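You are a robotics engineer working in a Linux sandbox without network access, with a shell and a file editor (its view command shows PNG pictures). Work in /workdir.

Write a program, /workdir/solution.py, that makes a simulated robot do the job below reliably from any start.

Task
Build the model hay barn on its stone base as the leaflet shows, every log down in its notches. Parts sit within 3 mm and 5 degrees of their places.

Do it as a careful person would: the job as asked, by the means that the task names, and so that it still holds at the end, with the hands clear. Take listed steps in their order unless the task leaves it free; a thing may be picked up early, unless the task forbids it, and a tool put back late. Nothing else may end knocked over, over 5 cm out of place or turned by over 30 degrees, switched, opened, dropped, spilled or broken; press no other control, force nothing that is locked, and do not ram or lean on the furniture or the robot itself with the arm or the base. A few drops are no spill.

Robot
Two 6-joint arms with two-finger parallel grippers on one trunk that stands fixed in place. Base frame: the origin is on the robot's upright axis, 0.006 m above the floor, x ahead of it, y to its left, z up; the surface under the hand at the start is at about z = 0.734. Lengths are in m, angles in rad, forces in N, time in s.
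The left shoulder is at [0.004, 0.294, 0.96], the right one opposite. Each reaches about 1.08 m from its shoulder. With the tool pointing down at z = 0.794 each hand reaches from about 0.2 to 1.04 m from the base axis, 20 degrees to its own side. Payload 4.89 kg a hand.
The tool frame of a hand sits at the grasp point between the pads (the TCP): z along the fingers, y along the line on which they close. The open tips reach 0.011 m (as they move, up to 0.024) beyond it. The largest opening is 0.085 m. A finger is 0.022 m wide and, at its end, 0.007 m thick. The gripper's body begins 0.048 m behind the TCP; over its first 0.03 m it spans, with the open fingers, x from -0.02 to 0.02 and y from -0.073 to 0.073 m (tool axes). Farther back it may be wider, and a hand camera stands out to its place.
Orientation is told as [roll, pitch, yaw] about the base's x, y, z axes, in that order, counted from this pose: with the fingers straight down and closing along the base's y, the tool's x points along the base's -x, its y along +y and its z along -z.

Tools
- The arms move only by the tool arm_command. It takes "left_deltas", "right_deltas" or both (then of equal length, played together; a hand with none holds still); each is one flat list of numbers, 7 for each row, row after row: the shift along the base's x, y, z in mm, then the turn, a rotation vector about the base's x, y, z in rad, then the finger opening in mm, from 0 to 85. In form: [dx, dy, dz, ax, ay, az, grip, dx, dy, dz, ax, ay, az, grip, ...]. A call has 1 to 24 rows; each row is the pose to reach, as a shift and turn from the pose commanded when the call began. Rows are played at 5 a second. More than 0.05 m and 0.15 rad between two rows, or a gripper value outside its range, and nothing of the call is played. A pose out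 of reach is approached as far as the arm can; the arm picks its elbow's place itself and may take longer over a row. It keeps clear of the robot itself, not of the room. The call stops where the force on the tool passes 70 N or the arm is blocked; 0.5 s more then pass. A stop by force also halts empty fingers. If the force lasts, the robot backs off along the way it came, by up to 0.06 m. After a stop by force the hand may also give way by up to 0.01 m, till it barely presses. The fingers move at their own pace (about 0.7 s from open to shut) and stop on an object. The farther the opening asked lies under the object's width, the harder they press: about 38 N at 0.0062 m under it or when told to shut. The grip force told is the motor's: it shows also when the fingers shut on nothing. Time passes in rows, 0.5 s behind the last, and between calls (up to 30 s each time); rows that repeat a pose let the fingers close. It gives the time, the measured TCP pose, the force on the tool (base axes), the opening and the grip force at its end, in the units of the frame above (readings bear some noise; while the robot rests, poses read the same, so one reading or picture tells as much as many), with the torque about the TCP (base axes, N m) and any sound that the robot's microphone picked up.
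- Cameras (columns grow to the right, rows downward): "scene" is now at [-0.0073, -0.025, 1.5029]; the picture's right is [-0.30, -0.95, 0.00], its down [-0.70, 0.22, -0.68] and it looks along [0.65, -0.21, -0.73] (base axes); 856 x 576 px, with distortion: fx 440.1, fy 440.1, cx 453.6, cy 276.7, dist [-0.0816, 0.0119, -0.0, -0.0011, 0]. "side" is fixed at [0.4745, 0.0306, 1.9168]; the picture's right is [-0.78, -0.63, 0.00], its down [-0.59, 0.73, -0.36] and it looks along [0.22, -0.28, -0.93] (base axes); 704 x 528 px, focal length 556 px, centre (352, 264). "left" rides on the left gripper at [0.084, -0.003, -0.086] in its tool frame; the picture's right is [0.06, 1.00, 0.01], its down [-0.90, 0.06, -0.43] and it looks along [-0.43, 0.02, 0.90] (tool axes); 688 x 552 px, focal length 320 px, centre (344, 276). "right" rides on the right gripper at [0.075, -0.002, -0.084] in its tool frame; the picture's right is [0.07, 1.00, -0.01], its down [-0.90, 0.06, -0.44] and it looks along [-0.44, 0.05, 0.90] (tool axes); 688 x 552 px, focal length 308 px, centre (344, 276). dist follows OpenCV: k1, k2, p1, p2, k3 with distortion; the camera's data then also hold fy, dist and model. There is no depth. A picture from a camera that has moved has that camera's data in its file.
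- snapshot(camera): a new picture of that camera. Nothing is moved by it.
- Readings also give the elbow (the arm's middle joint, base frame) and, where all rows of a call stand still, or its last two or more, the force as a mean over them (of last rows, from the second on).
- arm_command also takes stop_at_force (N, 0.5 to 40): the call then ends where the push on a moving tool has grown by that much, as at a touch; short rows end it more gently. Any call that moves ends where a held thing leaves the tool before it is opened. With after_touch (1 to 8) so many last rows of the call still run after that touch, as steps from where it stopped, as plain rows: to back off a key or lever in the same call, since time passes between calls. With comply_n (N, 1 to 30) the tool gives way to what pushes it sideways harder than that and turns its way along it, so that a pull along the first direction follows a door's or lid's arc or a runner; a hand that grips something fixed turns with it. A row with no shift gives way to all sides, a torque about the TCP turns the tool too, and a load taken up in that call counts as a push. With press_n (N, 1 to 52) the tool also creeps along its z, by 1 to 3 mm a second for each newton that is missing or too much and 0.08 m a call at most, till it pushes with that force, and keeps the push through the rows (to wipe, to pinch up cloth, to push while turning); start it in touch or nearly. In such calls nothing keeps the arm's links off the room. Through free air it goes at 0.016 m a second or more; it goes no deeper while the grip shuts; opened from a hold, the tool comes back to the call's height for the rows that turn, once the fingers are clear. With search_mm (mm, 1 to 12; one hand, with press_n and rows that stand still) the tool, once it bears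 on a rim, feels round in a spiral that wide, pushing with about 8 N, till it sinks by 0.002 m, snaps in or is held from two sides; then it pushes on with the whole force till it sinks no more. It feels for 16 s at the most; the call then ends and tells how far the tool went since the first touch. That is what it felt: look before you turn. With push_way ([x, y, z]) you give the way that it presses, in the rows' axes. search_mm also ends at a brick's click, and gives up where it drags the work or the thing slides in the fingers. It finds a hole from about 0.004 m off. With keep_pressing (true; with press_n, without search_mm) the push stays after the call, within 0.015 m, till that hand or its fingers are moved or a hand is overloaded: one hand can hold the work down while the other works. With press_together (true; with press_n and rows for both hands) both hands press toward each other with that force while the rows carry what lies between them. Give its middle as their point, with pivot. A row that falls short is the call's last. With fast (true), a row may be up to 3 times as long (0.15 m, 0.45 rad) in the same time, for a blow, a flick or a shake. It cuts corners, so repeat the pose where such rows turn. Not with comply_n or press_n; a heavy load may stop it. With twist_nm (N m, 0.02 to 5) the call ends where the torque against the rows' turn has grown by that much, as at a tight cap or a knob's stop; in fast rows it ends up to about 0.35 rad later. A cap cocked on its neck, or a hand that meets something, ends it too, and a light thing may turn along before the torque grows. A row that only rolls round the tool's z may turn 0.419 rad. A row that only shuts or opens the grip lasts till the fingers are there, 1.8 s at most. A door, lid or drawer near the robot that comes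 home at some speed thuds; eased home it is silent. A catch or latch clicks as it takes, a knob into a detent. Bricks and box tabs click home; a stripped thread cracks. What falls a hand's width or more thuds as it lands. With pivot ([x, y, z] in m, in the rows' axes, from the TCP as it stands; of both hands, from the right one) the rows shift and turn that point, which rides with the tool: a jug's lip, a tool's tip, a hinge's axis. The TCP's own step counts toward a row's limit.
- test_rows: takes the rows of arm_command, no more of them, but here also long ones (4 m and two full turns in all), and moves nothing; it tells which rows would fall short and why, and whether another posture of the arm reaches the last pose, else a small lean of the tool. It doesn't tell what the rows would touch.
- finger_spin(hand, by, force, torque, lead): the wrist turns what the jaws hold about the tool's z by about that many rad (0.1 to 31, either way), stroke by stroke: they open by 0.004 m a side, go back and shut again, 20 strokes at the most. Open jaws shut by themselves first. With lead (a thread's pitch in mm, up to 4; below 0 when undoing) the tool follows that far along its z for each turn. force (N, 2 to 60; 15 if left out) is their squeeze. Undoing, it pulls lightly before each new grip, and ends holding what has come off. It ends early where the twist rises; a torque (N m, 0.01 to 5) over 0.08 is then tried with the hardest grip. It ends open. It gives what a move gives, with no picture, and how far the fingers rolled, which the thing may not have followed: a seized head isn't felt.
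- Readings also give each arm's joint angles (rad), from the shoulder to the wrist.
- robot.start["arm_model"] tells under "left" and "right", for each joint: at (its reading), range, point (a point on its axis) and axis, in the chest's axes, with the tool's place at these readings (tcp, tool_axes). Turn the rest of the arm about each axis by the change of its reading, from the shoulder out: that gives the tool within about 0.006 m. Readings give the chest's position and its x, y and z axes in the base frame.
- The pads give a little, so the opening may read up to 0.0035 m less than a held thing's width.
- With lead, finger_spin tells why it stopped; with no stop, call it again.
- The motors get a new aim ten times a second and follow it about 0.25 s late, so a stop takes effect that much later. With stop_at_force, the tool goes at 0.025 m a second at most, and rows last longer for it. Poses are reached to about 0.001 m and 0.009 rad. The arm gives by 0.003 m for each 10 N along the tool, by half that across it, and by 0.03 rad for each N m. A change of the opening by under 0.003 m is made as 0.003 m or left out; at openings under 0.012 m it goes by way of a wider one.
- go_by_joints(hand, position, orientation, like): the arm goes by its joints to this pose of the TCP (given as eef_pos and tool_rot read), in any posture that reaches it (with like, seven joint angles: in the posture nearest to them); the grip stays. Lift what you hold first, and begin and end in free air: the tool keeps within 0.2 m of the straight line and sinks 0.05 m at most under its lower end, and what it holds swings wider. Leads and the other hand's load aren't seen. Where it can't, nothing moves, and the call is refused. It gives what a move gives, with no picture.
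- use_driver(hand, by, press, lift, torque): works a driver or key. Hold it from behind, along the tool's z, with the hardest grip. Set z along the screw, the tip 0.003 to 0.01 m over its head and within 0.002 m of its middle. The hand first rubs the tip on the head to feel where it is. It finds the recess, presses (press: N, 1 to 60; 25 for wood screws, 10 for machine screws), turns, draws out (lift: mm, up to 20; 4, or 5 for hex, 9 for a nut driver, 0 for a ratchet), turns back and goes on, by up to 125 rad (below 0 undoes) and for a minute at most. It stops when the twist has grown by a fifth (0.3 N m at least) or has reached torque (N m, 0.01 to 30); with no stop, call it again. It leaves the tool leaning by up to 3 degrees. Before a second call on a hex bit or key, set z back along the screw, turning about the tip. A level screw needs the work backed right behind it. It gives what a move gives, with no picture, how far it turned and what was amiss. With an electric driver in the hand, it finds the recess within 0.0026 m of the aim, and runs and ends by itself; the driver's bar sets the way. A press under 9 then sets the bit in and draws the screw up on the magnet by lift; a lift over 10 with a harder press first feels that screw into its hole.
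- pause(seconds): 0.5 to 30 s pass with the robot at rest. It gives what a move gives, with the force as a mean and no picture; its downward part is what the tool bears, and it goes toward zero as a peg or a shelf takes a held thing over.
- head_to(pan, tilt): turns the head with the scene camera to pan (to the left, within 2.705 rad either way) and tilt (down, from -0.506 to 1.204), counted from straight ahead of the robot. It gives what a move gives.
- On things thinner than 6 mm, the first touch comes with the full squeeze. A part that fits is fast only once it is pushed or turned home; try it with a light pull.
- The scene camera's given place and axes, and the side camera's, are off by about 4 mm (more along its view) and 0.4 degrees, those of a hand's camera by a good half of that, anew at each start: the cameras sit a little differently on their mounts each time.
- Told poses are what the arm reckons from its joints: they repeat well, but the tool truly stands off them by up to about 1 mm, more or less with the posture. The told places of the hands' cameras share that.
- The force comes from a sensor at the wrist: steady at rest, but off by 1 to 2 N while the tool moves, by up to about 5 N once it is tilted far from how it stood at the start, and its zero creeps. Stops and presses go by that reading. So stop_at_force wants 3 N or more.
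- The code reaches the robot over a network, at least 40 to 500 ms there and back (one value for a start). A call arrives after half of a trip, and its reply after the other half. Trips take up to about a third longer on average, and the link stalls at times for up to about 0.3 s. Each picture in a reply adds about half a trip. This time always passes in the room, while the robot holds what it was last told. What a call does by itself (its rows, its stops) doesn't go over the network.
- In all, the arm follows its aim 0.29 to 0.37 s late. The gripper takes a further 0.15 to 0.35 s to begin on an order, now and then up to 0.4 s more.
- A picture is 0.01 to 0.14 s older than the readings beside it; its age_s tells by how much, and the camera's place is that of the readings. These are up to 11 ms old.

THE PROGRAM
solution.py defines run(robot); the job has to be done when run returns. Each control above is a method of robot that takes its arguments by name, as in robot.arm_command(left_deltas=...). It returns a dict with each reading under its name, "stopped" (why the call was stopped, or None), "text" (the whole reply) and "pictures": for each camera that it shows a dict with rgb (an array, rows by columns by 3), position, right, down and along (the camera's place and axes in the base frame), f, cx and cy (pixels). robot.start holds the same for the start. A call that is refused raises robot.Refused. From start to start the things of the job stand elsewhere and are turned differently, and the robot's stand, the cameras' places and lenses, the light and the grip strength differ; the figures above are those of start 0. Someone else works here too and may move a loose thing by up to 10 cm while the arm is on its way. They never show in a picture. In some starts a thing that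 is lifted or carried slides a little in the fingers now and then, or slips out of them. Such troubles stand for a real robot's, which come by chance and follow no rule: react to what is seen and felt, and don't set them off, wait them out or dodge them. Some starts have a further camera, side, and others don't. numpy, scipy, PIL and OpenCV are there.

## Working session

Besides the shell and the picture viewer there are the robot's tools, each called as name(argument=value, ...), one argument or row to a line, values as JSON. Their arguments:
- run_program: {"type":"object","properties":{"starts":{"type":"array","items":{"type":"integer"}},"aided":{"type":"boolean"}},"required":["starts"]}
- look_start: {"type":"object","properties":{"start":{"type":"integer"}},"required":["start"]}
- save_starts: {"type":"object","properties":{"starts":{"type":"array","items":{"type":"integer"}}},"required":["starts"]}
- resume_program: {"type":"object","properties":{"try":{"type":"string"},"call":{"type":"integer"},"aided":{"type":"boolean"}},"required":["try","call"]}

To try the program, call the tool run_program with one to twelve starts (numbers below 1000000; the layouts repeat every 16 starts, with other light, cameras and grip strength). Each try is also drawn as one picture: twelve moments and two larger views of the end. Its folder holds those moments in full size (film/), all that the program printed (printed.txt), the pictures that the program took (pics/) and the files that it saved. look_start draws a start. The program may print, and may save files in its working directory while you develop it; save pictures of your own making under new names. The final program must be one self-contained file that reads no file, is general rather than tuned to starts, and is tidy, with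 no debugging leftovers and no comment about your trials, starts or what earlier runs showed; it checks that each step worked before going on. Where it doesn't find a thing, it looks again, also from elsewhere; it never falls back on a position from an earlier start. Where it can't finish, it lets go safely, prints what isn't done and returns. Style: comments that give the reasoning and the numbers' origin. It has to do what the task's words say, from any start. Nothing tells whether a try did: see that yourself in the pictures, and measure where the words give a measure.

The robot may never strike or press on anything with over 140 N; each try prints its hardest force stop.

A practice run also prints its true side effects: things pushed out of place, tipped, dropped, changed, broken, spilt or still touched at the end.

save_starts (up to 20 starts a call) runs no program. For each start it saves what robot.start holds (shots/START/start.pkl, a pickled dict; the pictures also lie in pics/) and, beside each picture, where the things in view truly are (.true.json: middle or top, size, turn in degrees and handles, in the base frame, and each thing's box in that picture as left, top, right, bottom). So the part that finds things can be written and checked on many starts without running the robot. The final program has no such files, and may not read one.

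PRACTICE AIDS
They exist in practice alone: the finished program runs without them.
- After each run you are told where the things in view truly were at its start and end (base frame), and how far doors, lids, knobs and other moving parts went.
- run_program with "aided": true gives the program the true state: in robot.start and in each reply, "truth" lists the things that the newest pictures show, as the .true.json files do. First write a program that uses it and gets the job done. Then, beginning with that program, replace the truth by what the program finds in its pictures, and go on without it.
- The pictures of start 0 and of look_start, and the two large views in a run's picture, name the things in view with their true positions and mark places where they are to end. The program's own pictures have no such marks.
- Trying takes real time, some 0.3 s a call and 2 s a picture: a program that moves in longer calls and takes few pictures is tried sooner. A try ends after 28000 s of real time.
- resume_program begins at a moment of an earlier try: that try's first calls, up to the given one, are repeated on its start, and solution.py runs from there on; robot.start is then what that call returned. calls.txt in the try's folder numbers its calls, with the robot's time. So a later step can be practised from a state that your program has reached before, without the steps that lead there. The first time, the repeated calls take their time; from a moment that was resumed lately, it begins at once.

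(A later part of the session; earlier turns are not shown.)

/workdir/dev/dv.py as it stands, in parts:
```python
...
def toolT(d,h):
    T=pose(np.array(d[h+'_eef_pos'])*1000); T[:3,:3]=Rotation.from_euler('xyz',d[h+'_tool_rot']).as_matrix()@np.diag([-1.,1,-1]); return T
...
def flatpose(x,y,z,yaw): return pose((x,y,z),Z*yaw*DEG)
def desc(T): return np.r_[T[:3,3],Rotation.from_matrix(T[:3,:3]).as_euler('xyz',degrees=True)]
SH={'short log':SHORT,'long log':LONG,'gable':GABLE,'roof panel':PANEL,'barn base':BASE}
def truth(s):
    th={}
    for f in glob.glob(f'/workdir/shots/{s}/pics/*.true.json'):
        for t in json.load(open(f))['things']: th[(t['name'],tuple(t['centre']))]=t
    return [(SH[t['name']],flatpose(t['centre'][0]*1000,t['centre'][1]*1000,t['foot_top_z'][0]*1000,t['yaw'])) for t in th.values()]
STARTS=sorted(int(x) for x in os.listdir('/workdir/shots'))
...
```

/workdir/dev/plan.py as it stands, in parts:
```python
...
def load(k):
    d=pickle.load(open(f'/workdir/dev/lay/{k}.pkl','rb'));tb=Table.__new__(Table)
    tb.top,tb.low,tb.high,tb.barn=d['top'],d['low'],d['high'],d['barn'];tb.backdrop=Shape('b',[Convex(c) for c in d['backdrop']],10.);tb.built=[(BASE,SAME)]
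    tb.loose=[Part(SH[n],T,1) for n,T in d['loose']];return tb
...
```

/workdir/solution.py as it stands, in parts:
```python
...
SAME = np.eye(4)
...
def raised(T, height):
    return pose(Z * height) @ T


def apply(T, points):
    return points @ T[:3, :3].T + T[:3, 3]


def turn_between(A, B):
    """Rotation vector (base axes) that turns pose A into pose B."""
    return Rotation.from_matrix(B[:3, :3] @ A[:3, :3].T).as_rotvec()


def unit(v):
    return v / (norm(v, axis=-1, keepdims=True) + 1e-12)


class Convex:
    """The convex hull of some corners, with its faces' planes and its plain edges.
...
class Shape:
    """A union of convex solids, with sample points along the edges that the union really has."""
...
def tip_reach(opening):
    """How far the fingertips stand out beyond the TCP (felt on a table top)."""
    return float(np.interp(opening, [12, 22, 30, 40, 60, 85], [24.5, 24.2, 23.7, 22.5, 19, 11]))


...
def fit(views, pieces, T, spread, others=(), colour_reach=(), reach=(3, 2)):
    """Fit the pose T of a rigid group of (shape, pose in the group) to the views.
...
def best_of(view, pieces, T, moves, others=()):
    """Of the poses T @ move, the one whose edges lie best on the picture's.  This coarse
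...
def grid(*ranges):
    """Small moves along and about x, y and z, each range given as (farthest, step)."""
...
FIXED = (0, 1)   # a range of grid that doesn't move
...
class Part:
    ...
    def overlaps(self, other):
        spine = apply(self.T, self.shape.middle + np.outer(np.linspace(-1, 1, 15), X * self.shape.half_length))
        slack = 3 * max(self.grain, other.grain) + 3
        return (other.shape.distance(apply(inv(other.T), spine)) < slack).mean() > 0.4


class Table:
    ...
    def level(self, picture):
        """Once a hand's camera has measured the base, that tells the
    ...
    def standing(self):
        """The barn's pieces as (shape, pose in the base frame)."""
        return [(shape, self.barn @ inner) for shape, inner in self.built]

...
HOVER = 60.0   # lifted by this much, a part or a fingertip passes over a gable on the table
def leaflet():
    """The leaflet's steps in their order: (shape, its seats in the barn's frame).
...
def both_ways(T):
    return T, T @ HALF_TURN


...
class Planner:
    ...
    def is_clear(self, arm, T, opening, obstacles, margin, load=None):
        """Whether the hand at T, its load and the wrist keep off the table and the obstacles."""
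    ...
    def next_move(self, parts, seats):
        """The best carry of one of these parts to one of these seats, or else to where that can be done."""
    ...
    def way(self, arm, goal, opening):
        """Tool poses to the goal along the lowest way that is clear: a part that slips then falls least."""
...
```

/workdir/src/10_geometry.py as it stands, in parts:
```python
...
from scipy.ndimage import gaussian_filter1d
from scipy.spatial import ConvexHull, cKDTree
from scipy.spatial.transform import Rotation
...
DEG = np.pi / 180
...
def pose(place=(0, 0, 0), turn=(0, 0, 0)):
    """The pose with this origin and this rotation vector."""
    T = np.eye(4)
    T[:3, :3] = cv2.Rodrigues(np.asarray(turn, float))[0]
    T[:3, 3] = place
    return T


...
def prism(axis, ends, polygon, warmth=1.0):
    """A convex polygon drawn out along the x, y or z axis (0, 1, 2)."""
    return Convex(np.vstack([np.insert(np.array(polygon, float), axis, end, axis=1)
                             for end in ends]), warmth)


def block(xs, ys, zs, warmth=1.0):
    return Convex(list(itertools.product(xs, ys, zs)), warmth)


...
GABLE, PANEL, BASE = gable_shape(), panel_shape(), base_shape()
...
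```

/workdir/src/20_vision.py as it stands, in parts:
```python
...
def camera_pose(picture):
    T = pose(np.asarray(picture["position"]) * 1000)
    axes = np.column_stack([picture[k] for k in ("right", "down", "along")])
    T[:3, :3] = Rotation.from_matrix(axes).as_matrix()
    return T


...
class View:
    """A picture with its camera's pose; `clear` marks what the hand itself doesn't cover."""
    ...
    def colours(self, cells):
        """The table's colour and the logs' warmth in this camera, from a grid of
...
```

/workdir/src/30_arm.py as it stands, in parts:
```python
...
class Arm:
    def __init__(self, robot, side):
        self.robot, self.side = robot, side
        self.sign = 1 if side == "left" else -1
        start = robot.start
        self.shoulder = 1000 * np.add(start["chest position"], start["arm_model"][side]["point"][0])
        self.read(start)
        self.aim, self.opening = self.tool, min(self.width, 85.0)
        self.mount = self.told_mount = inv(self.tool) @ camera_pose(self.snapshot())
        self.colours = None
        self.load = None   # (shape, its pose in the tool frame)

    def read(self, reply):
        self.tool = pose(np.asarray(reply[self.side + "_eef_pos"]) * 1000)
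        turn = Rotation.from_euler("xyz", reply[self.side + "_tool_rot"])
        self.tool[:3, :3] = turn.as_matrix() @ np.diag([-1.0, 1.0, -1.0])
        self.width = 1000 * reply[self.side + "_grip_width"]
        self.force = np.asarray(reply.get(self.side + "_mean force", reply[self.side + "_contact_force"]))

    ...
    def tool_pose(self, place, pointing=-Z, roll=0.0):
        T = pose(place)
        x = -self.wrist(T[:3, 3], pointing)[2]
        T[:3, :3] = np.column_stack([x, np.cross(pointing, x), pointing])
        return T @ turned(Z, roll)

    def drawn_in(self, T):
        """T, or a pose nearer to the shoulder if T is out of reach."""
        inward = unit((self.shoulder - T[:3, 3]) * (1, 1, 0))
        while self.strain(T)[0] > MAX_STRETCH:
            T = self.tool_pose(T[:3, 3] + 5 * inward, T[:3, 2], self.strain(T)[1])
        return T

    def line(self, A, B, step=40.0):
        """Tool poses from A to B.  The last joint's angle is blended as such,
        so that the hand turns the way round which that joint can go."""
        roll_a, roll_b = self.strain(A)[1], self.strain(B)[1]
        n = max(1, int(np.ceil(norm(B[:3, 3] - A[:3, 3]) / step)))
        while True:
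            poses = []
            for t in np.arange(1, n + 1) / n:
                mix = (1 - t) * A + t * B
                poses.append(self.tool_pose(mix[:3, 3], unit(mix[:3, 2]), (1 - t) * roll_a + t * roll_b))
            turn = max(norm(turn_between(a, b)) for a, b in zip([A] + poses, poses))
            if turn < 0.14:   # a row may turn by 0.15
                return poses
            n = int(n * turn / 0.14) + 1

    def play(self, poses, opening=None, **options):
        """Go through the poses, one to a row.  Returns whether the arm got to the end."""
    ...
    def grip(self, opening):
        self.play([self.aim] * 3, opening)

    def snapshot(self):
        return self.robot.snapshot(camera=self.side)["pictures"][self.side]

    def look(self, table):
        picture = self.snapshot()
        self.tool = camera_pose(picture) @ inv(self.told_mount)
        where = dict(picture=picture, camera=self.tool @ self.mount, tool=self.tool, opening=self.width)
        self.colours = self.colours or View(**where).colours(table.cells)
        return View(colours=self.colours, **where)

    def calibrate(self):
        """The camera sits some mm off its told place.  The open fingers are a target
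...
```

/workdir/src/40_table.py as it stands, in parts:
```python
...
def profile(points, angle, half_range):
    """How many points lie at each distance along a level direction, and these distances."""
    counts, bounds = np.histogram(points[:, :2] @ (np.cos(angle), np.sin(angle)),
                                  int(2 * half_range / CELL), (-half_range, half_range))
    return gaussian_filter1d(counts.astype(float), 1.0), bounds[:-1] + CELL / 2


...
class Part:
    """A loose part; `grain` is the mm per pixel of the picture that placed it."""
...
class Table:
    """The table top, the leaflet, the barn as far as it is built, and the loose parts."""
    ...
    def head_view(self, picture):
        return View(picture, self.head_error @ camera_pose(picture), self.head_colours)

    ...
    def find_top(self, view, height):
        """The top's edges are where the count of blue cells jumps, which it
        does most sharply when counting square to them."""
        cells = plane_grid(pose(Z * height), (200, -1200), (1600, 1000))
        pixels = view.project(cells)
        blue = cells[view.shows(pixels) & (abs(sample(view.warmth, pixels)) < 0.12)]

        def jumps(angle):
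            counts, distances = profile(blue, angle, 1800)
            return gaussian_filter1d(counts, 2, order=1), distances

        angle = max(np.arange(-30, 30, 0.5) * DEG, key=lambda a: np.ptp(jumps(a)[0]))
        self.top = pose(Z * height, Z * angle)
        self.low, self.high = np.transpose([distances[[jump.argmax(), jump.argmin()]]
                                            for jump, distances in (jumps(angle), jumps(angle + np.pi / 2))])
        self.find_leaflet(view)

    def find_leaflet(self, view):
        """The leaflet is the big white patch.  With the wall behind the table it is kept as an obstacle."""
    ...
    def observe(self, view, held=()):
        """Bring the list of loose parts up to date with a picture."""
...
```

```bash
cd /workdir && mkdir -p dev/lay && cat > dev/mklay.py <<'EOF'
exec(open('/workdir/dev/dv.py').read())
for k in map(int,sys.argv[1:]):
    th=truth(k);known=[Part(sh,T,.01) for sh,T in th if sh is not BASE];extra={};keep=None
    for s in [s for s in STARTS if s%16==k]:
        d=pickle.load(open(f'shots/{s}/start.pkl','rb'));p=d['pictures']['scene'];tb=Table(p)
        tb.barn=[T for sh,T in truth(s) if sh is BASE][0];tb.find_top(tb.head_view(p),tb.barn[2,3]);keep=keep or tb
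        for c in ('side','left','right','scene'):
            if c not in d['pictures'] or len(extra)==2: continue
            p=d['pictures'][c];kw=dict(picture=p,camera=camera_pose(p),tool=toolT(d,c) if c in('left','right') else None)
            tb.loose=[];tb.observe(View(colours=View(**kw).colours(tb.cells),**kw))
            for q in tb.loose:
                if q.shape in(GABLE,PANEL) and all(norm((q.middle-o.middle)[:2])>35 for o in known): extra.setdefault(q.shape.name,q)
    tb=keep
    for q in extra.values(): q.T=flatpose(*q.T[:2,3],tb.height,desc(q.T)[5])
    print(k,len(known),{n:desc(q.T)[[0,1,5]].round() for n,q in extra.items()},tb.high-tb.low,tb.backdrop.solids[0].corners[[0,4],:2].ravel()-np.r_[tb.low,tb.low])
    pickle.dump(dict(top=tb.top,low=tb.low,high=tb.high,barn=tb.barn,backdrop=[s.corners for s in tb.backdrop.solids],loose=[(q.shape.name,q.T) for q in known+list(extra.values())]),open(f'dev/lay/{k}.pkl','wb'))
EOF
export OMP_NUM_THREADS=1 OPENBLAS_NUM_THREADS=1; (python dev/mklay.py 0 1 2 3 4 5 6 7 & python dev/mklay.py 8 9 10 11 12 13 14 15; wait)
```

```text
8 15 {'gable': array([865., 259.,  23.]), 'roof panel': array([ 904., -187.,   85.])} [ 860.  1202.5] [640.  372.5 640.  827.5]
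9 15 {'gable': array([709., 303.,  14.]), 'roof panel': array([ 832., -259.,   95.])} [ 637.5 1182.5] [252.5 495.  252.5 700. ]
10 15 {'roof panel': array([851.,  58.,  63.]), 'gable': array([694., 567., 168.])} [ 645. 1190.] [202.5 530.  202.5 570. ]
11 15 {'roof panel': array([846., -72.,  86.]), 'gable': array([ 676.,  393., -178.])} [ 835. 1180.] [622.5 387.5 622.5 832.5]
12 15 {'gable': array([812., 313., 171.]), 'roof panel': array([ 946., -191.,   87.])} [ 637.5 1185. ] [332.5 490.  332.5 695. ]
13 15 {'roof panel': array([ 885., -264.,   78.]), 'gable': array([678., 213., 167.])} [ 847.5 1182.5] [627.5 347.5 627.5 795. ]
14 15 {'gable': array([790., 358., 159.]), 'roof panel': array([ 874., -108.,   80.])} [ 852.5 1187.5] [632.5 387.5 632.5 827.5]
15 15 {'roof panel': array([ 958., -187.,   73.]), 'gable': array([777., 229.,   6.])} [ 847.5 1185. ] [647.5 357.5 647.5 787.5]
0 15 {'gable': array([869., 237., 172.]), 'roof panel': array([ 889., -270.,   96.])} [ 620. 1170.] [  5.  -0.   5. 260.]
1 15 {'gable': array([712., 357., 173.]), 'roof panel': array([918., -17.,  98.])} [ 625. 1180.] [365.  492.5 365.  700. ]
2 15 {'roof panel': array([ 884., -219.,  100.]), 'gable': array([550., 243.,  60.])} [ 855.  1197.5] [642.5 347.5 642.5 797.5]
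3 15 {'gable': array([797., 367., 143.]), 'roof panel': array([ 881., -140.,  104.])} [ 847.5 1190. ] [622.5 435.  622.5 840. ]
4 15 {'gable': array([752., 294.,  10.]), 'roof panel': array([ 912., -237.,   94.])} [ 862.5 1192.5] [640.  337.5 640.  790. ]
5 15 {'gable': array([861., 394.,  15.]), 'roof panel': array([1000.,    2.,  103.])} [ 852.5 1195. ] [640.  367.5 640.  815. ]
6 15 {'gable': array([836., 373.,  19.]), 'roof panel': array([919., -81.,  93.])} [ 647.5 1200. ] [312.5 535.  312.5 695. ]
7 15 {'roof panel': array([ 884., -124.,   94.]), 'gable': array([662., 327.,   5.])} [ 842.5 1187.5] [625.  357.5 625.  677.5]
```

```bash
cd /workdir && python - <<'EOF'
s=open('src/40_table.py').read()
a=s.index("        def jumps(angle):");b=s.index("        self.find_leaflet(view)")
s=s[:a]+'''        def jumps(angle):
            return gaussian_filter1d(profile(blue, angle, 1800)[0], 2, order=1)

        angle = max(np.arange(-30, 30, 0.5) * DEG, key=lambda a: np.ptp(jumps(a)))
        ahead, across, distances = jumps(angle), jumps(angle + np.pi / 2), profile(blue, angle, 1800)[1]
        # The leaflet's foot makes a jump too, so the far edge is the last big one.
        far = find_peaks(-ahead, height=-0.5 * ahead.min())[0][-1]
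        self.top = pose(Z * height, Z * angle)
        self.low, self.high = distances[[ahead.argmax(), across.argmax()]], distances[[far, across.argmin()]]
'''+s[b:]
open('src/40_table.py','w').write(s)
EOF
sed -i 's/^from scipy.spatial import ConvexHull/from scipy.signal import find_peaks\nfrom scipy.spatial import ConvexHull/' src/10_geometry.py
python - <<'EOF'
exec(open('/workdir/dev/dv.py').read())
for k in range(16):
    d=pickle.load(open(f'dev/lay/{k}.pkl','rb'));x,y=d['low'];d['high'][0]=x+850;f=x+637
    d['backdrop']=[prism(1,(y+345,y+835),[(f,0),(f+64,300),(f+200,300),(f+200,0)]).corners,block((x+850,x+950),(y,y+1200),(0,600)).corners]
    pickle.dump(d,open(f'dev/lay/{k}.pkl','wb'))
EOF
export OMP_NUM_THREADS=1 OPENBLAS_NUM_THREADS=1; (python dev/plan.py 0 1 2 3 4 5 6 7 & python dev/plan.py 8 9 10 11 12 13 14 15; wait)
```

```text
0 sR sR lL lL sR sR lR lR sR sR lR lR gR gL lR(-20,-8,0) rR rL(0,-8,0) 6.1
1 sR sR lL lL sR sR lR lL sR(0,-24,0) sR(9,40,0)> sR lR lR gL gL lR rL rL(0,-32,0) 6.1
2 sR sR lR lR sR sR lR lR sR sR lR lR gR gL lR rR rL(0,-16,0) 5.7
3 sR sR lL lL sR sL lR lR sR sR(-9,-8,0) lR lR gL gL lR(40,-32,0)> lR rR rL 6.0
4 sR sR lR lR sR sR lR lR sR sR(60,32,0)> sR lR lR gL gL(0,-16,0) lR rR rL(0,-24,0) 4.8
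5 sL sR lL lR sL sR lR lR(0,-8,0) sR sR(0,-32,0) lL lL(-20,-24,0) gL gL(0,-24,0) lR(0,-32,0) rL(0,48,-10)> rL **FAIL roof panel seatings=0 [[1090.0, 338.0, -122.0]]** 4.2
6 sR sR lR lL sR sR lR lL sR sR(0,0,10)> sR lL lR gL gL lR rR(0,-16,0) rL(0,-8,20)> rL 6.8
7 sR sR lR lL sR sR lR lR sR sR(0,-16,0) lR lR gL gL lR(0,-8,0) rR rL(0,-8,0) 6.6
8 sL sR lR lR sR sR(-9,0,0) lR lR sR sR(0,-8,0) lR lR gL gL(0,-8,0) lR rR rL(0,-32,0) 6.0
9 sR sL lR lL sR sL lR lR sR sR lR lR gL gL lR rR rL(0,-24,-10)> rL 7.5
10 sL sL lR lL sL sL lL lR sR sR(0,-16,0) lR lR gR gL lR(0,-16,0) rL rL 7.8
11 sL sL lR lR sR sR lR lL sR(0,-8,0) sR(0,-8,0) lR lR(0,-24,0) gL gL lR(-20,-24,0)> lR rR rL(0,-24,0) 6.1
12 sL sR lR lR sR sR lL lR sR sR lL lR(-40,-8,0) gL gL(0,-8,0) lR(0,48,0)> lR rR(0,-8,0) rL(0,-32,10)> rL 6.4
13 sR sL lR lR sR sR lR lR sR sR(0,-8,0) lR lR(40,16,0)> lR gL gR lR rR rL(0,-24,0)> rR 5.8
14 sL sR lR lR sR sR lR lR sR sR lR lR gL gL lR rR rL(0,-16,0) 6.8
15 sR sR lR lR sR sR lR lR sR sR(-9,-16,0) lR(0,-8,0) lL(0,-8,0) gL(0,-8,0) gR(0,-24,0) lR(0,0,-10)> lR rR(0,-16,0) rL(0,-32,0)> rR(0,-32,0) 4.4
```

```bash
cd /workdir && cat > src/60_job.py <<'EOF'


# --------------------------------------------------------------------------
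# The job
# --------------------------------------------------------------------------

TOUCH = 4.0   # N: just over the noise of a moving wrist sensor, and too little to shift the base


class Setback(Exception):
    """A step didn't work out; what is next is decided anew from what is seen."""


def off_place(shape, T, place):
    """How far the worse end of a part at T lies from where it would at
    `place`, along each of that place's axes; either way round is as good."""
    ends = shape.middle + np.outer([-0.7, 0.7], X * shape.half_length)
    seen = apply(inv(place) @ T, ends)
    return abs(seen[np.argsort(seen[:, 0])] - ends).max(0)


class Builder:
    def __init__(self, robot):
        self.robot = robot
        self.arms = [Arm(robot, "left"), Arm(robot, "right")]
        self.busy = None   # the arm that is out over the table

    # ---- getting to know the table

    def survey(self):
        for arm in self.arms:
            arm.calibrate()
            arm.move(arm.rest)
        self.robot.head_to(pan=-0.2, tilt=0.8)
        picture = self.head_picture()
        self.table = table = Table(picture)
        self.planner = Planner(table, self.arms)
        arm = min(self.arms, key=lambda arm: norm(arm.shoulder - table.barn[:3, 3]))
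        self.travel(arm, arm.viewpoint(table.barn[:3, 3], 260))
        view = arm.look(table)
        T = best_of(view, table.built, table.barn, grid((27, 3), (27, 3), (20, 5), FIXED, FIXED, (4 * DEG, 2 * DEG)))
        table.barn, support = fit([view], table.built, T, (3, 3, 5, 0.002, 0.002, 0.03), reach=(5, 3, 2))
        LOG_("base", desc(table.barn), round(support, 2))
        table.level(picture)
        table.observe(table.head_view(picture))

    def head_picture(self):
        return self.robot.snapshot(camera="scene")["pictures"]["scene"]

    # ---- moving about

    def travel(self, arm, goal, opening=None):
        if self.busy not in (None, arm):
            self.park()
        self.busy = arm
        opening = arm.opening if opening is None else opening
        arrived = arm.play(self.planner.way(arm, goal, opening) + [goal], opening)
        self.check_load(arm)
        if not arrived:
            raise Setback(f"the {arm.side} arm was held up")

    def park(self):
        if self.busy:
            self.travel(self.busy, self.busy.rest)
            self.busy = None

    def check_load(self, arm):
        if arm.load and arm.width < 6:
            shape, arm.load = arm.load[0], None
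            raise Setback(f"a {shape.name} slipped out")

    # ---- one carry

    def carry(self, move):
        self.pick(move)
        if move.seat is None:
            self.set_down(move)
        else:
            self.seat(move)

    def pick(self, move):
        arm, grasp, table, shape = move.arm, move.grasp, self.table, move.part.shape
        self.travel(arm, raised(move.start @ grasp.taking, HOVER), opening=70)
        view = arm.look(table)
        table.observe(view)
        part = next((p for p in table.loose if p.shape is shape and p.overlaps(move.part)), None)
        if part is None:
            raise Setback(f"the {shape.name} isn't where it was")
        start = min(both_ways(part.T), key=lambda T: norm(turn_between(T, move.start)))
        obstacles = self.planner.obstacles(part)
        start = best_of(view, [(shape, SAME)], start, grid((10, 1), (6, 1)), obstacles)
        start, support = fit([view], [(shape, SAME)], start, (3, 3, 0.5, 0.003, 0.003, 0.03), obstacles)
        LOG_(" pick", part is not move.part, desc(inv(move.start) @ start), round(support, 2))
        goal = start @ grasp.taking
        if support < 0.5:
            raise Setback(f"the {shape.name} can't be made out")
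        if (off_place(shape, start, move.start).max() > 25
                or not self.planner.is_clear(arm, goal, grasp.opening, obstacles, 0.5)):
            raise Setback(f"the {shape.name} needs another grasp")
        arm.move(raised(goal, HOVER - 8), opening=grasp.opening)
        if not arm.move(goal, step=5, stop_at_force=TOUCH + 1):
            arm.move(raised(goal, HOVER))
            raise Setback(f"the fingers met something on the way to the {shape.name}")
        arm.grip(0)
        if abs(arm.width - grasp.width) > 5:
            LOG_("width", arm.width)
            arm.grip(grasp.opening)
            arm.move(raised(goal, HOVER))
            raise Setback(f"the fingers missed the {shape.name}")
        table.loose.remove(part)
        arm.load = shape, inv(grasp.holding)
        arm.move(raised(goal, HOVER), step=15)
        self.check_load(arm)

    def see_load(self, arm):
        """Measure how the part sits in the fingers: it may have slid along them or swung."""
        shape, held = arm.load
        view = arm.look(self.table)
        others = self.table.standing()
        pads = pose(Z * (tip_reach(arm.width) - 8))
        pieces = [(shape, inv(pads) @ held)]
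        T = best_of(view, pieces, view.tool @ pads, grid((12, 1), FIXED, (8, 2), FIXED, (12 * DEG, 2 * DEG)), others)
        T, support = fit([view], pieces, T, (2, 0.5, 2, 0.01, 0.04, 0.01), others)
        arm.load = shape, inv(view.tool) @ T @ pieces[0][1]
        LOG_("  held", desc(inv(held) @ arm.load[1]), round(support, 2), arm.width)
        return view

    def see_barn(self, view, others=()):
        table = self.table
        T = best_of(view, table.built, table.barn, grid((4, 1), (4, 1), FIXED, FIXED, FIXED, (DEG, DEG)), others)
        T, support = fit([view], table.built, T, (2, 2, 1, 0.001, 0.001, 0.02), others)
        LOG_("  barn", desc(inv(table.barn) @ T), round(support, 2))
        table.barn = pose(T[:3, 3], Z * np.arctan2(T[1, 0], T[0, 0]))

    def seat(self, move):
        arm, table, shape = move.arm, self.table, move.part.shape
        inner = inv(table.barn) @ move.end

        def above(height):
            return table.barn @ inner @ pose(Z * height) @ inv(arm.load[1])

        def error():
            return off_place(shape, arm.tool @ arm.load[1], table.barn @ inner)

        self.travel(arm, above(25))
        for _ in range(3):
            view = self.see_load(arm)
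            self.see_barn(view, [(shape, view.tool @ arm.load[1])])
            arm.play(arm.line(arm.aim, above(14), 4) + arm.line(above(14), above(-2), 1.5), stop_at_force=TOUCH)
            self.check_load(arm)
            LOG_("  down", desc(inv(table.barn @ inner) @ arm.tool @ arm.load[1]), arm.force)
            if error()[2] > 2.2:
                # Caught on a notch's bevel: pushed gently and free to give way, it slides in.
                arm.play([arm.aim] * 8, press_n=8, comply_n=1, push_way=(-move.end[:3, 2]).tolist())
                arm.aim = arm.tool
                self.check_load(arm)
                LOG_("  push", desc(inv(table.barn @ inner) @ arm.tool @ arm.load[1]), arm.force)
            if error()[2] < 2.8:
                break
            arm.move(above(25), step=10)
        up = above(25)
        arm.grip(move.grasp.opening)
        arm.load = None
        arm.move(up, step=10)
        view = arm.look(table)
        self.see_barn(view, [(shape, table.barn @ inner)])
        T, support = fit([view], [(shape, SAME)], table.barn @ inner, (2, 2, 3, 0.01, 0.04, 0.02), table.standing(), reach=(6, 3, 2))
        LOG_("  done", desc(inv(table.barn @ inner) @ T), round(support, 2), arm.reply["clock"])
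        table.built.append((shape, move.seat))
        arm.move(arm.drawn_in(raised(arm.aim, 25)))

    def set_down(self, move):
        arm, table, shape = move.arm, self.table, move.part.shape
        self.travel(arm, raised(move.end @ inv(arm.load[1]), HOVER))
        self.see_load(arm)
        goal = move.end @ inv(arm.load[1])
        arm.move(raised(goal, 25), step=15)
        arm.play(arm.line(arm.aim, raised(goal, 6), 5) + arm.line(raised(goal, 6), raised(goal, -4), 1.5), stop_at_force=TOUCH)
        self.check_load(arm)
        LOG_("  put", desc(inv(move.end) @ arm.tool @ arm.load[1]), arm.force)
        arm.grip(move.grasp.opening)
        arm.load = None
        arm.move(raised(goal, HOVER), step=15)
        table.loose.append(Part(shape, move.end, 2.0))

    # ---- the whole barn

    def build(self):
        table = self.table
        for shape, seats in leaflet():
            for _ in range(8):
                free = [seat for seat in seats if not any(seat is taken for _, taken in table.built)]
                if not free:
                    break
                parts = [part for part in table.loose if part.shape is shape]
                move = parts and self.planner.next_move(parts, free)
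                if not move:
                    self.park()
                    table.observe(table.head_view(self.head_picture()))
                    continue
                LOG_(shape.name, move.arm.side, move.grasp.params, move.start[:2, 3].round(), "seat" if move.seat is not None else "table", len(table.loose) + len(table.built))
                try:
                    self.carry(move)
                except Setback as setback:
                    print(setback, move.arm.reply["clock"], move.arm.reply["stopped"])
                    if move.arm.load or "slipped" in str(setback):
                        print(move.arm.reply["text"][-400:])
                        move.arm.look(table)
            else:
                print("gave up")
                return


def run(robot):
    builder = Builder(robot)
    builder.survey()
    builder.build()
    builder.park()
EOF
cat > dev/wrap.py <<'EOF'


import pickle as _pk, time as _time, traceback as _tb
np.set_printoptions(precision=1,suppress=True,linewidth=170)
def desc(T): return np.r_[T[:3,3],Rotation.from_matrix(T[:3,:3]).as_euler('xyz',degrees=True)]
_log=[];_views=[]
def LOG_(*a): _log.append(' '.join(str(x) for x in a))
_print=print
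def print(*a): LOG_('!!',*a);_print(*[str(x)[:120] for x in a])
def _state(tb): return dict(top=tb.top.copy(),low=tb.low,high=tb.high,barn=tb.barn.copy(),backdrop=[s.corners for s in tb.backdrop.solids],loose=[(q.shape.name,q.T,q.grain) for q in tb.loose],built=[(s.name,T) for s,T in tb.built])
def _rec(v,tb,colours,opening,load,side):
    p=dict(v.picture);p['rgb']=cv2.imencode('.png',p['rgb'])[1]
    _views.append(dict(picture=p,camera=v.camera,tool=v.tool,colours=colours,opening=opening,side=side,load=load and (load[0].name,load[1]),table=_state(tb) if hasattr(tb,'loose') else None));LOG_(f'      [view {len(_views)-1} {side}]')
_look=Arm.look
def _look2(self,table):
    v=_look(self,table);_rec(v,table,self.colours,self.width,self.load,self.side);return v
Arm.look=_look2
_obs=Table.observe
def _obs2(self,view,*a,**k):
    if view.tool is None:_rec(view,self,self.head_colours,0,None,'head')
    return _obs(self,view,*a,**k)
Table.observe=_obs2
class _Spy:
    def __init__(s,r): s.r=r;s.n=0
    def __getattr__(s,k):
        f=getattr(s.r,k)
        if k in('start','Refused'): return f
        def g(**kw):
            d=f(**kw);s.n+=1;st=d.get('stopped') or ''
            extra=[l for l in d['text'].split('\n') if not l.startswith(('clock','left_','right_','chest','head pan','taken')) and 'changed by as much' not in l and l.strip()]
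            if extra: LOG_('    call',s.n,d.get('clock'),d.get('left_grip_width'),d.get('right_grip_width'),' | '.join(extra)[:400])
            return d
        return g
_run=run
def run(robot):
    t=_time.process_time()
    try: _run(_Spy(robot))
    except Exception: LOG_(_tb.format_exc());_print(_tb.format_exc()[-700:])
    LOG_('cpu',_time.process_time()-t)
    open('log.txt','w').write('\n'.join(_log)+'\n')
    for i in range(0,len(_views),10): _pk.dump(_views[i:i+10],open(f'views{i//10:02d}.pkl','wb'))
EOF
cat >> dev/dv.py <<'EOF'
def LOG_(*a): print(*a)
SH['stone base']=BASE
def mktable(d):
    tb=Table.__new__(Table);tb.top,tb.low,tb.high,tb.barn=d['top'],d['low'],d['high'],d['barn'];tb.backdrop=Shape('b',[Convex(c) for c in d['backdrop']],10.)
    tb.built=[(SH[n],T) for n,T in d['built']];tb.loose=[Part(SH[n],T,g) for n,T,g in d['loose']];return tb
def rec(run,i):
    d=pickle.load(open(glob.glob(f'/workdir/runs/{run}*/views{i//10:02d}.pkl')[0],'rb'))[i%10];d['picture']['rgb']=cv2.imdecode(d['picture']['rgb'],1)
    return View(d['picture'],d['camera'],d['colours'],d['tool'],d['opening']),mktable(d['table']),d
EOF
cat > mk.sh <<'EOF'
cat src/*.py dev/wrap.py $1 > solution.py; python -m py_compile solution.py; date
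EOF
sh mk.sh; python - <<'EOF'
s=open('src/30_arm.py').read()
s=s.replace("        self.colours = None\n","""        self.colours = None
        # Here the hand is out of the other's way and leaves the head a view of the table.
        self.rest = self.tool_pose((400, 380 if side == "left" else -560, 1080))
""")
s=s.replace('''    def line(self''','''    def viewpoint(self, point, height, roll=0.0):
        """A tool pose `height` over a point that has it in the part of the picture which the fingers leave free."""
        T = self.tool_pose(point + Z * height, -Z, roll)
        for _ in range(8):
            T = self.drawn_in(T)
            # That part lies round the ray which runs beside the tool's axis, slightly toward it.
            ray = unit(point - (T @ self.mount)[:3, 3])
            T = self.tool_pose(T[:3, 3], unit(T[:3, 2] + 0.5 * (ray - unit(T[:3, 2] - 0.17 * T[:3, 0]))), roll)
        return self.drawn_in(T)

    def line(self''')
open('src/30_arm.py','w').write(s)
EOF
sh mk.sh
```

```text
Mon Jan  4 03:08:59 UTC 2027
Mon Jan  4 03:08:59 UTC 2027
```

run_program(
  starts=[0,2],
)

```text
start 0: the program ran to its end; ended at 493 s after 225 calls; force stops 0; side effects: none; picture: runs/009_start0/film.png
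truly, at the start (base frame, m): barn base middle [0.599, -0.148, 0.75], turned 135.0 degrees; short log middle [0.741, 0.115, 0.745], turned -176.0 degrees; short log middle [0.782, -0.477, 0.745], turned -26.0 degrees; long log middle [0.674, -0.698, 0.745], turned 171.0 degrees; long log middle [0.68, -0.646, 0.745], turned 180.0 degrees; short log middle [0.849, -0.611, 0.745], turned -2.0 degrees; short log middle [0.651, -0.579, 0.745], turned 3.0 degrees; long log middle [0.679, -0.514, 0.745], turned 165.0 degrees; long log middle [0.984, -0.568, 0.745], turned -67.0 degrees; short log middle [0.911, -0.711, 0.745], turned 147.0 degrees; short log middle [0.67, -0.33, 0.745], turned -165.0 degrees; long log middle [0.737, 0.063, 0.745], turned -7.0 degrees; long log middle [0.719, 0.004, 0.745], turned 1.0 degrees; long log middle [0.783, -0.257, 0.745], turned -87.0 degrees; gable middle [0.652, 0.162, 0.756], turned -173.0 degrees; roof panel middle [0.907, 0.07, 0.744], turned -84.0 degrees
truly, at the end (base frame, m): barn base middle [0.599, -0.148, 0.75], turned 135.0 degrees; short log middle [0.552, -0.102, 0.767], turned -135.0 degrees; short log middle [0.646, -0.195, 0.789], turned 45.0 degrees; long log middle [0.63, -0.117, 0.801], turned 135.0 degrees; long log middle [0.63, -0.117, 0.823], turned 136.0 degrees; short log middle [0.646, -0.195, 0.812], turned 45.0 degrees; short log middle [0.552, -0.102, 0.789], turned 45.0 degrees; long log middle [0.568, -0.18, 0.801], turned 135.0 degrees; long log middle [0.568, -0.18, 0.823], turned -44.0 degrees; short log middle [0.552, -0.103, 0.812], turned -134.0 degrees; short log middle [0.646, -0.195, 0.767], turned -135.0 degrees; long log middle [0.568, -0.18, 0.778], turned -45.0 degrees;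 long log middle [0.63, -0.117, 0.778], turned -45.0 degrees; long log middle [0.782, -0.257, 0.745], turned -87.0 degrees; gable middle [0.552, -0.103, 0.846], turned -134.0 degrees; roof panel middle [0.907, 0.07, 0.744], turned -84.0 degrees
a long log slipped out 212.1 stopped in row 5 (right hand): the held thing left the tool; the commanded pose is now the measured one
nt angles: [0.044, 0.761, 0.0, 1.353, 2.114, 1.574, 1.566]
right_elbow: [0.353, -0.4001, 1.2679]
right joints allow a tu
a long log slipped out 257.6 stopped in row 12 (right hand): the held thing left the tool; the commanded pose is now the measured one
9, 0.0, 1.817, 2.229, 1.573, 0.307]
right_elbow: [0.2319, -0.4361, 1.348]
right joints allow a turn about the tool's z o
the right arm was held up 393.9 None
gave up

start 2: the program ran to its end; ended at 505 s after 259 calls; force stops 0; side effects: none; picture: runs/009_start2/film.png
truly, at the start (base frame, m): barn base middle [0.658, -0.166, 0.754], turned -2.0 degrees; short log middle [0.792, -0.573, 0.749], turned -32.0 degrees; short log middle [0.592, -0.366, 0.749], turned 18.0 degrees; long log middle [0.547, -0.479, 0.749], turned 165.0 degrees; long log middle [0.658, 0.109, 0.749], turned -176.0 degrees; short log middle [0.846, -0.666, 0.749], turned 178.0 degrees; short log middle [0.956, -0.53, 0.749], turned 13.0 degrees; long log middle [0.817, -0.434, 0.749], turned -152.0 degrees; long log middle [0.671, 0.158, 0.749], turned -171.0 degrees; short log middle [0.642, -0.667, 0.749], turned 83.0 degrees; short log middle [0.629, -0.558, 0.749], turned -20.0 degrees; long log middle [0.53, -0.611, 0.749], turned -72.0 degrees; long log middle [0.667, 0.051, 0.749], turned 10.0 degrees; long log middle [0.782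, -0.018, 0.749], turned 4.0 degrees; gable middle [0.82, 0.216, 0.76], turned -90.0 degrees; roof panel middle [0.991, 0.185, 0.748], turned 161.0 degrees
truly, at the end (base frame, m): barn base middle [0.658, -0.166, 0.754], turned -2.0 degrees; short log middle [0.725, -0.17, 0.793], turned 88.0 degrees; short log middle [0.592, -0.165, 0.77], turned 88.0 degrees; long log middle [0.658, -0.212, 0.804], turned 178.0 degrees; long log middle [0.661, -0.124, 0.804], turned 178.0 degrees; short log middle [0.725, -0.17, 0.815], turned -92.0 degrees; short log middle [0.593, -0.166, 0.815], turned 88.0 degrees; long log middle [0.657, -0.212, 0.827], turned 178.0 degrees; long log middle [0.66, -0.124, 0.827], turned 178.0 degrees; short log middle [0.593, -0.166, 0.793], turned -92.0 degrees; short log middle [0.724, -0.169, 0.77], turned 88.0 degrees; long log middle [0.659, -0.169, 0.872], turned -2.0 degrees; long log middle [0.657, -0.211, 0.781], turned -2.0 degrees; long log middle [0.66, -0.123, 0.781], turned -2.0 degrees; gable middle [0.725, -0.171, 0.849], turned -92.0 degrees; roof panel middle [0.66, -0.115, 0.865], turned 178.0 degrees
the short log isn't where it was 231.6 None
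```

```bash
cd /workdir; grep -v "\[view" $(ls -d runs/*_start0 | tail -1)/log.txt | cut -c1-200 | head -150
```

```text
    call 4 4.6 0.0853 0.0853 left joints allow a turn about the tool's z of: [2.967, -2.967]
    call 6 7.8 0.0853 0.0853 right joints allow a turn about the tool's z of: [2.967, -2.967]
    call 9 14.0 0.0853 0.0853 right joints allow a turn about the tool's z of: [2.967, -2.967]
base [ 598.6 -147.7  733.4    0.1    0.   135.4] 0.9
short log right (0, 0, 0) [ 669. -328.] seat 18
    call 11 23.6 0.0853 0.0704 right joints allow a turn about the tool's z of: [3.316, -2.618]
 pick True [ 0.1 -2.6  0.9  0.  -0.1  0.2] 0.87
    call 13 26.6 0.0853 0.0325 right joints allow a turn about the tool's z of: [3.316, -2.618]
    call 14 29.9 0.0853 0.0325 right joints allow a turn about the tool's z of: [3.316, -2.618]
    call 15 32.2 0.0853 0.022 right joints allow a turn about the tool's z of: [3.316, -2.618]
    call 16 34.1 0.0853 0.022 right joints allow a turn about the tool's z of: [3.316, -2.618]
    call 17 37.3 0.0853 0.022 right joints allow a turn about the tool's z of: [3.665, -2.269]
  held [ 0.3 -0.  -4.7 -0.   0.3 -0. ] 0.89 22.0
  barn [-0.5  0.5  0.9 -0.   0.   0. ] 0.83
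    call 19 41.8 0.0853 0.022 right joints allow a turn about the tool's z of: [3.665, -2.269]
  down [ 0.5 -0.3  1.1 -0.1  0.  -0.1] [0.8 0.3 0.4]
    call 20 44.7 0.0853 0.0319 right joints allow a turn about the tool's z of: [3.665, -2.269]
    call 21 46.5 0.0853 0.0319 right joints allow a turn about the tool's z of: [3.665, -2.269]
  barn [-0.  -0.3  0.1  0.   0.   0. ] 0.85
  done [-0.2 -0.2  0.6  0.1  0.2 -0.1] 0.91 46.5
    call 23 48.5 0.0853 0.0319 right joints allow a turn about the tool's z of: [3.665, -2.269]
short log right (0, 0, 0) [738. 113.] seat 18
    call 24 51.5 0.0853 0.0701 right joints allow a turn about the tool's z of: [2.618, -3.491]
 pick True [ 3.3  1.5  0.8  0.  -0.  -0.2] 0.88
    call 26 54.4 0.0853 0.0319 right joints allow a turn about the tool's z of: [2.618, -3.491]
    call 27 57.8 0.0853 0.0319 right joints allow a turn about the tool's z of: [2.618, -3.491]
    call 28 60.2 0.0853 0.022 right joints allow a turn about the tool's z of: [2.618, -3.491]
    call 29 62.1 0.0853 0.022 right joints allow a turn about the tool's z of: [2.618, -3.491]
    call 30 65.3 0.0853 0.022 right joints allow a turn about the tool's z of: [3.491, -2.618]
  held [ 0.8  0.1  1.5 -0.   0.2 -0. ] 0.9 22.0
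  barn [ 0.1 -0.   0.4 -0.1  0.  -0. ] 0.75
    call 32 70.0 0.0853 0.022 right joints allow a turn about the tool's z of: [3.491, -2.618]
  down [ 0.   0.2  0.2  0.4 -0.   0. ] [0.9 0.5 1.4]
    call 33 71.9 0.0853 0.0316 right joints allow a turn about the tool's z of: [3.491, -2.618]
    call 34 73.7 0.0853 0.0316 right joints allow a turn about the tool's z of: [3.491, -2.618]
  barn [-0.1 -0.  -0.1 -0.   0.   0. ] 0.76
  done [-0.2  0.2  0.2  0.1  0.2  0. ] 0.92 73.7
    call 36 75.7 0.0853 0.0316 right joints allow a turn about the tool's z of: [3.491, -2.618]
long log left (0, 0, 0) [716.   4.] seat 18
    call 37 79.8 0.0853 0.0316 right joints allow a turn about the tool's z of: [2.967, -2.967]
    call 38 83.6 0.0704 0.0316 left joints allow a turn about the tool's z of: [3.491, -2.618]
 pick True [ 3.3 -0.3  1.1  0.  -0.1 -0.4] 0.97
    call 40 86.7 0.0325 0.0316 left joints allow a turn about the tool's z of: [3.316, -2.618]
    call 41 90.1 0.0325 0.0316 left joints allow a turn about the tool's z of: [3.316, -2.618]
    call 42 92.3 0.022 0.0316 left joints allow a turn about the tool's z of: [3.316, -2.618]
    call 43 94.2 0.022 0.0316 left joints allow a turn about the tool's z of: [3.316, -2.618]
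    call 44 96.7 0.022 0.0316 left joints allow a turn about the tool's z of: [2.793, -3.142]
  held [-0.2  0.  -0.2  0.  -0.   0.1] 0.94 22.0
  barn [-0.2  0.5 -0.2  0.   0.1  0.1] 0.75
    call 46 101.3 0.022 0.0316 left joints allow a turn about the tool's z of: [2.793, -3.142]
  down [ 0.5  0.1  0.6  0.  -0.2 -0.1] [ 0.2 -0.2  1.1]
    call 47 103.2 0.0316 0.0316 left joints allow a turn about the tool's z of: [2.793, -3.142]
    call 48 105.0 0.0316 0.0316 left joints allow a turn about the tool's z of: [2.793, -3.142]
  barn [-0.3  0.1  0.1 -0.   0.  -0.1] 0.77
  done [-0.6 -0.2  1.  -0.  -0.2  0.1] 0.92 105.0
    call 50 107.0 0.0316 0.0316 left joints allow a turn about the tool's z of: [2.793, -3.142]
long log left (0, 0, 0) [737.  63.] seat 18
    call 51 109.4 0.0707 0.0316 left joints allow a turn about the tool's z of: [3.142, -2.793]
 pick True [ 0.   0.  -0.1 -0.   0.1 -0.1] 0.97
    call 53 111.8 0.0316 0.0316 left joints allow a turn about the tool's z of: [3.142, -2.793]
    call 54 115.2 0.0316 0.0316 left joints allow a turn about the tool's z of: [3.142, -2.793]
    call 55 117.6 0.022 0.0316 left joints allow a turn about the tool's z of: [3.142, -2.793]
    call 56 119.6 0.022 0.0316 left joints allow a turn about the tool's z of: [3.142, -2.793]
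    call 57 123.6 0.022 0.0316 left joints allow a turn about the tool's z of: [2.967, -3.142]
  held [ 0.  -0.  -0.3 -0.1 -0.1 -0. ] 0.88 22.0
  barn [ 0.1 -0.4 -0.4 -0.   0.1  0. ] 0.8
    call 59 128.2 0.022 0.0316 left joints allow a turn about the tool's z of: [2.967, -3.142]
  down [-0.3 -0.4  0.7  0.3 -0.   0. ] [-0.1  0.2  0.8]
    call 60 130.2 0.0316 0.0316 left joints allow a turn about the tool's z of: [2.967, -3.142]
    call 61 132.0 0.0316 0.0316 left joints allow a turn about the tool's z of: [2.967, -3.142]
  barn [-0.1  0.1 -0.   0.   0.   0. ] 0.77
  done [-0.7 -0.7  1.5  0.  -0.2  0. ] 0.89 132.0
    call 63 134.0 0.0316 0.0316 left joints allow a turn about the tool's z of: [2.967, -3.142]
short log right (0, 0, 0) [ 780. -474.] seat 18
    call 64 138.9 0.0316 0.0316 left joints allow a turn about the tool's z of: [2.967, -2.967]
    call 65 142.3 0.0316 0.0707 right joints allow a turn about the tool's z of: [2.793, -3.142]
 pick True [ 3.3 -2.1  1.1  0.  -0.   0.5] 0.92
    call 67 145.2 0.0316 0.0316 right joints allow a turn about the tool's z of: [2.793, -3.142]
    call 68 148.5 0.0316 0.0316 right joints allow a turn about the tool's z of: [2.793, -3.142]
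    call 69 150.7 0.0316 0.022 right joints allow a turn about the tool's z of: [2.793, -3.142]
    call 70 152.7 0.0316 0.022 right joints allow a turn about the tool's z of: [2.793, -3.142]
    call 71 156.9 0.0316 0.022 right joints allow a turn about the tool's z of: [3.665, -2.269]
  held [ 0.9  0.  -5.6  0.   0.1 -0.1] 0.92 22.0
  barn [ 0.5  0.1  0.3 -0.1 -0.  -0. ] 0.81
    call 73 161.2 0.0316 0.022 right joints allow a turn about the tool's z of: [3.665, -2.269]
  down [-0.2  0.3  1.5 -0.1  0.   0.1] [ 0.9 -0.4  0.9]
    call 74 163.0 0.0316 0.0319 right joints allow a turn about the tool's z of: [3.665, -2.269]
    call 75 164.8 0.0316 0.0319 right joints allow a turn about the tool's z of: [3.665, -2.269]
  barn [-0.1  0.2  0.  -0.1 -0.   0. ] 0.84
  done [-0.8  0.1  1.4  0.   0.4  0.2] 0.92 164.8
    call 77 166.7 0.0316 0.0319 right joints allow a turn about the tool's z of: [3.665, -2.269]
short log right (0, 0, 0) [ 651. -575.] seat 18
    call 78 170.2 0.0316 0.0701 right joints allow a turn about the tool's z of: [3.491, -2.443]
 pick True [-1.2 -4.2  1.3  0.  -0.2 -0.4] 0.88
    call 80 173.2 0.0316 0.0319 right joints allow a turn about the tool's z of: [3.491, -2.443]
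    call 81 176.6 0.0316 0.0319 right joints allow a turn about the tool's z of: [3.491, -2.443]
    call 82 178.6 0.0316 0.022 right joints allow a turn about the tool's z of: [3.491, -2.443]
    call 83 180.5 0.0316 0.022 right joints allow a turn about the tool's z of: [3.491, -2.443]
    call 84 186.0 0.0316 0.022 right joints allow a turn about the tool's z of: [3.491, -2.618]
  held [ 0.8 -0.  -0.1  0.1  0.4 -0.1] 0.87 22.0
  barn [-0.3  0.1  0.5 -0.1  0.   0. ] 0.85
    call 86 190.5 0.0316 0.022 right joints allow a turn about the tool's z of: [3.491, -2.618]
  down [ 0.3  0.1  0.7  0.   0.2 -0.3] [ 0.1 -0.2  1. ]
    call 87 192.5 0.0316 0.0316 right joints allow a turn about the tool's z of: [3.491, -2.618]
    call 88 194.3 0.0316 0.0316 right joints allow a turn about the tool's z of: [3.491, -2.443]
  barn [ 0.2 -0.1 -0.2 -0.1 -0.  -0. ] 0.86
  done [ 0.2  0.1  0.3  0.1 -0.1 -0.2] 0.9 194.3
    call 90 196.4 0.0316 0.0316 right joints allow a turn about the tool's z of: [3.491, -2.443]
long log right (0, 0, 0) [ 780. -254.] seat 18
    call 91 201.6 0.0316 0.0707 right joints allow a turn about the tool's z of: [1.396, -4.538]
 pick True [ 1.5  2.9  1.8  0.  -0.1 -0.6] 0.92
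    call 93 204.5 0.0316 0.0316 right joints allow a turn about the tool's z of: [1.396, -4.538]
    call 94 207.8 0.0316 0.0316 right joints allow a turn about the tool's z of: [1.396, -4.538]
    call 95 210.0 0.0316 0.022 right joints allow a turn about the tool's z of: [1.396, -4.538]
    call 96 212.1 0.0316 0.0 right joints allow a turn about the tool's z of: [1.396, -4.538] | stopped in row 5 (right hand): the held thing left the tool; the commanded pose is now the measured one
!! a long log slipped out 212.1 stopped in row 5 (right hand): the held thing left the tool; the commanded pose is now the measured one
!! nt angles: [0.044, 0.761, 0.0, 1.353, 2.114, 1.574, 1.566]
right_elbow: [0.353, -0.4001, 1.2679]
right joints allow a turn about the tool's z of: [1.396, -4.538]
chest position: [0.0001, -0.0, 0.9601]
chest axes: [[1.0, 0.0, 0.0], [0.0, 1.0, 0.0], [0.0, 0.0, 1.0]]
head pan, tilt: [-0.199, 0.798]
stopped in row 5 (right hand): the held thing left the tool; the commanded pose is now the measured one
long log right (0, 0, 0) [ 679. -515.] seat 17
    call 98 216.3 0.0316 0.0701 right joints allow a turn about the tool's z of: [3.142, -2.793]
 pick True [-0.1 -0.1  0.4 -0.   0.1  0. ] 0.89
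    call 100 219.3 0.0316 0.0319 right joints allow a turn about the tool's z of: [3.142, -2.793]
    call 101 222.7 0.0316 0.0319 right joints allow a turn about the tool's z of: [3.142, -2.793]
    call 102 224.8 0.0316 0.022 right joints allow a turn about the tool's z of: [3.142, -2.793]
    call 103 226.8 0.0316 0.022 right joints allow a turn about the tool's z of: [3.142, -2.793]
    call 104 230.9 0.0316 0.022 right joints allow a turn about the tool's z of: [2.094, -4.014]
  held [-0.2  0.1  0.7  0.  -0.3  0. ] 0.86 22.0
  barn [ 0.4  0.   0.  -0.  -0.1 -0.2] 0.79
    call 106 235.3 0.0316 0.022 right joints allow a turn about the tool's z of: [1.92, -4.014]
  down [ 0.1  0.   1.4  0.2 -0.4  0.2] [ 0.6 -0.1  0.5]
    call 107 237.3 0.0316 0.0316 right joints allow a turn about the tool's z of: [1.92, -4.014]
    call 108 239.1 0.0316 0.0316 right joints allow a turn about the tool's z of: [1.92, -4.014]
  barn [-0.3  0.1  0.4  0.  -0.1  0. ] 0.77
  done [ 0.5  0.1  0.8 -0.   0.2  0.2] 0.95 239.1
    call 110 241.1 0.0316 0.0316 right joints allow a turn about the tool's z of: [1.92, -4.014]
long log right (0, 0, 0) [ 679. -642.] seat 17
    call 111 244.7 0.0316 0.0707 right joints allow a turn about the tool's z of: [3.491, -2.443]
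 pick True [ 0.4 -4.2  1.1 -0.   0.1 -0.1] 0.98
    call 113 246.8 0.0316 0.0316 right joints allow a turn about the tool's z of: [3.491, -2.443]
    call 114 250.2 0.0316 0.0316 right joints allow a turn about the tool's z of: [3.491, -2.443]
    call 115 252.4 0.0316 0.022 right joints allow a turn about the tool's z of: [3.491, -2.443]
    call 116 254.4 0.0316 0.022 right joints allow a turn about the tool's z of: [3.491, -2.443]
    call 117 257.6 0.0316 0.0 right joints allow a turn about the tool's z of: [2.618, -3.316] | heard: thud | stopped in row 12 (right hand): the held thing left the tool; the commanded pose is now t
!! a long log slipped out 257.6 stopped in row 12 (right hand): the held thing left the tool; the commanded pose is now the measured one
!! 9, 0.0, 1.817, 2.229, 1.573, 0.307]
```

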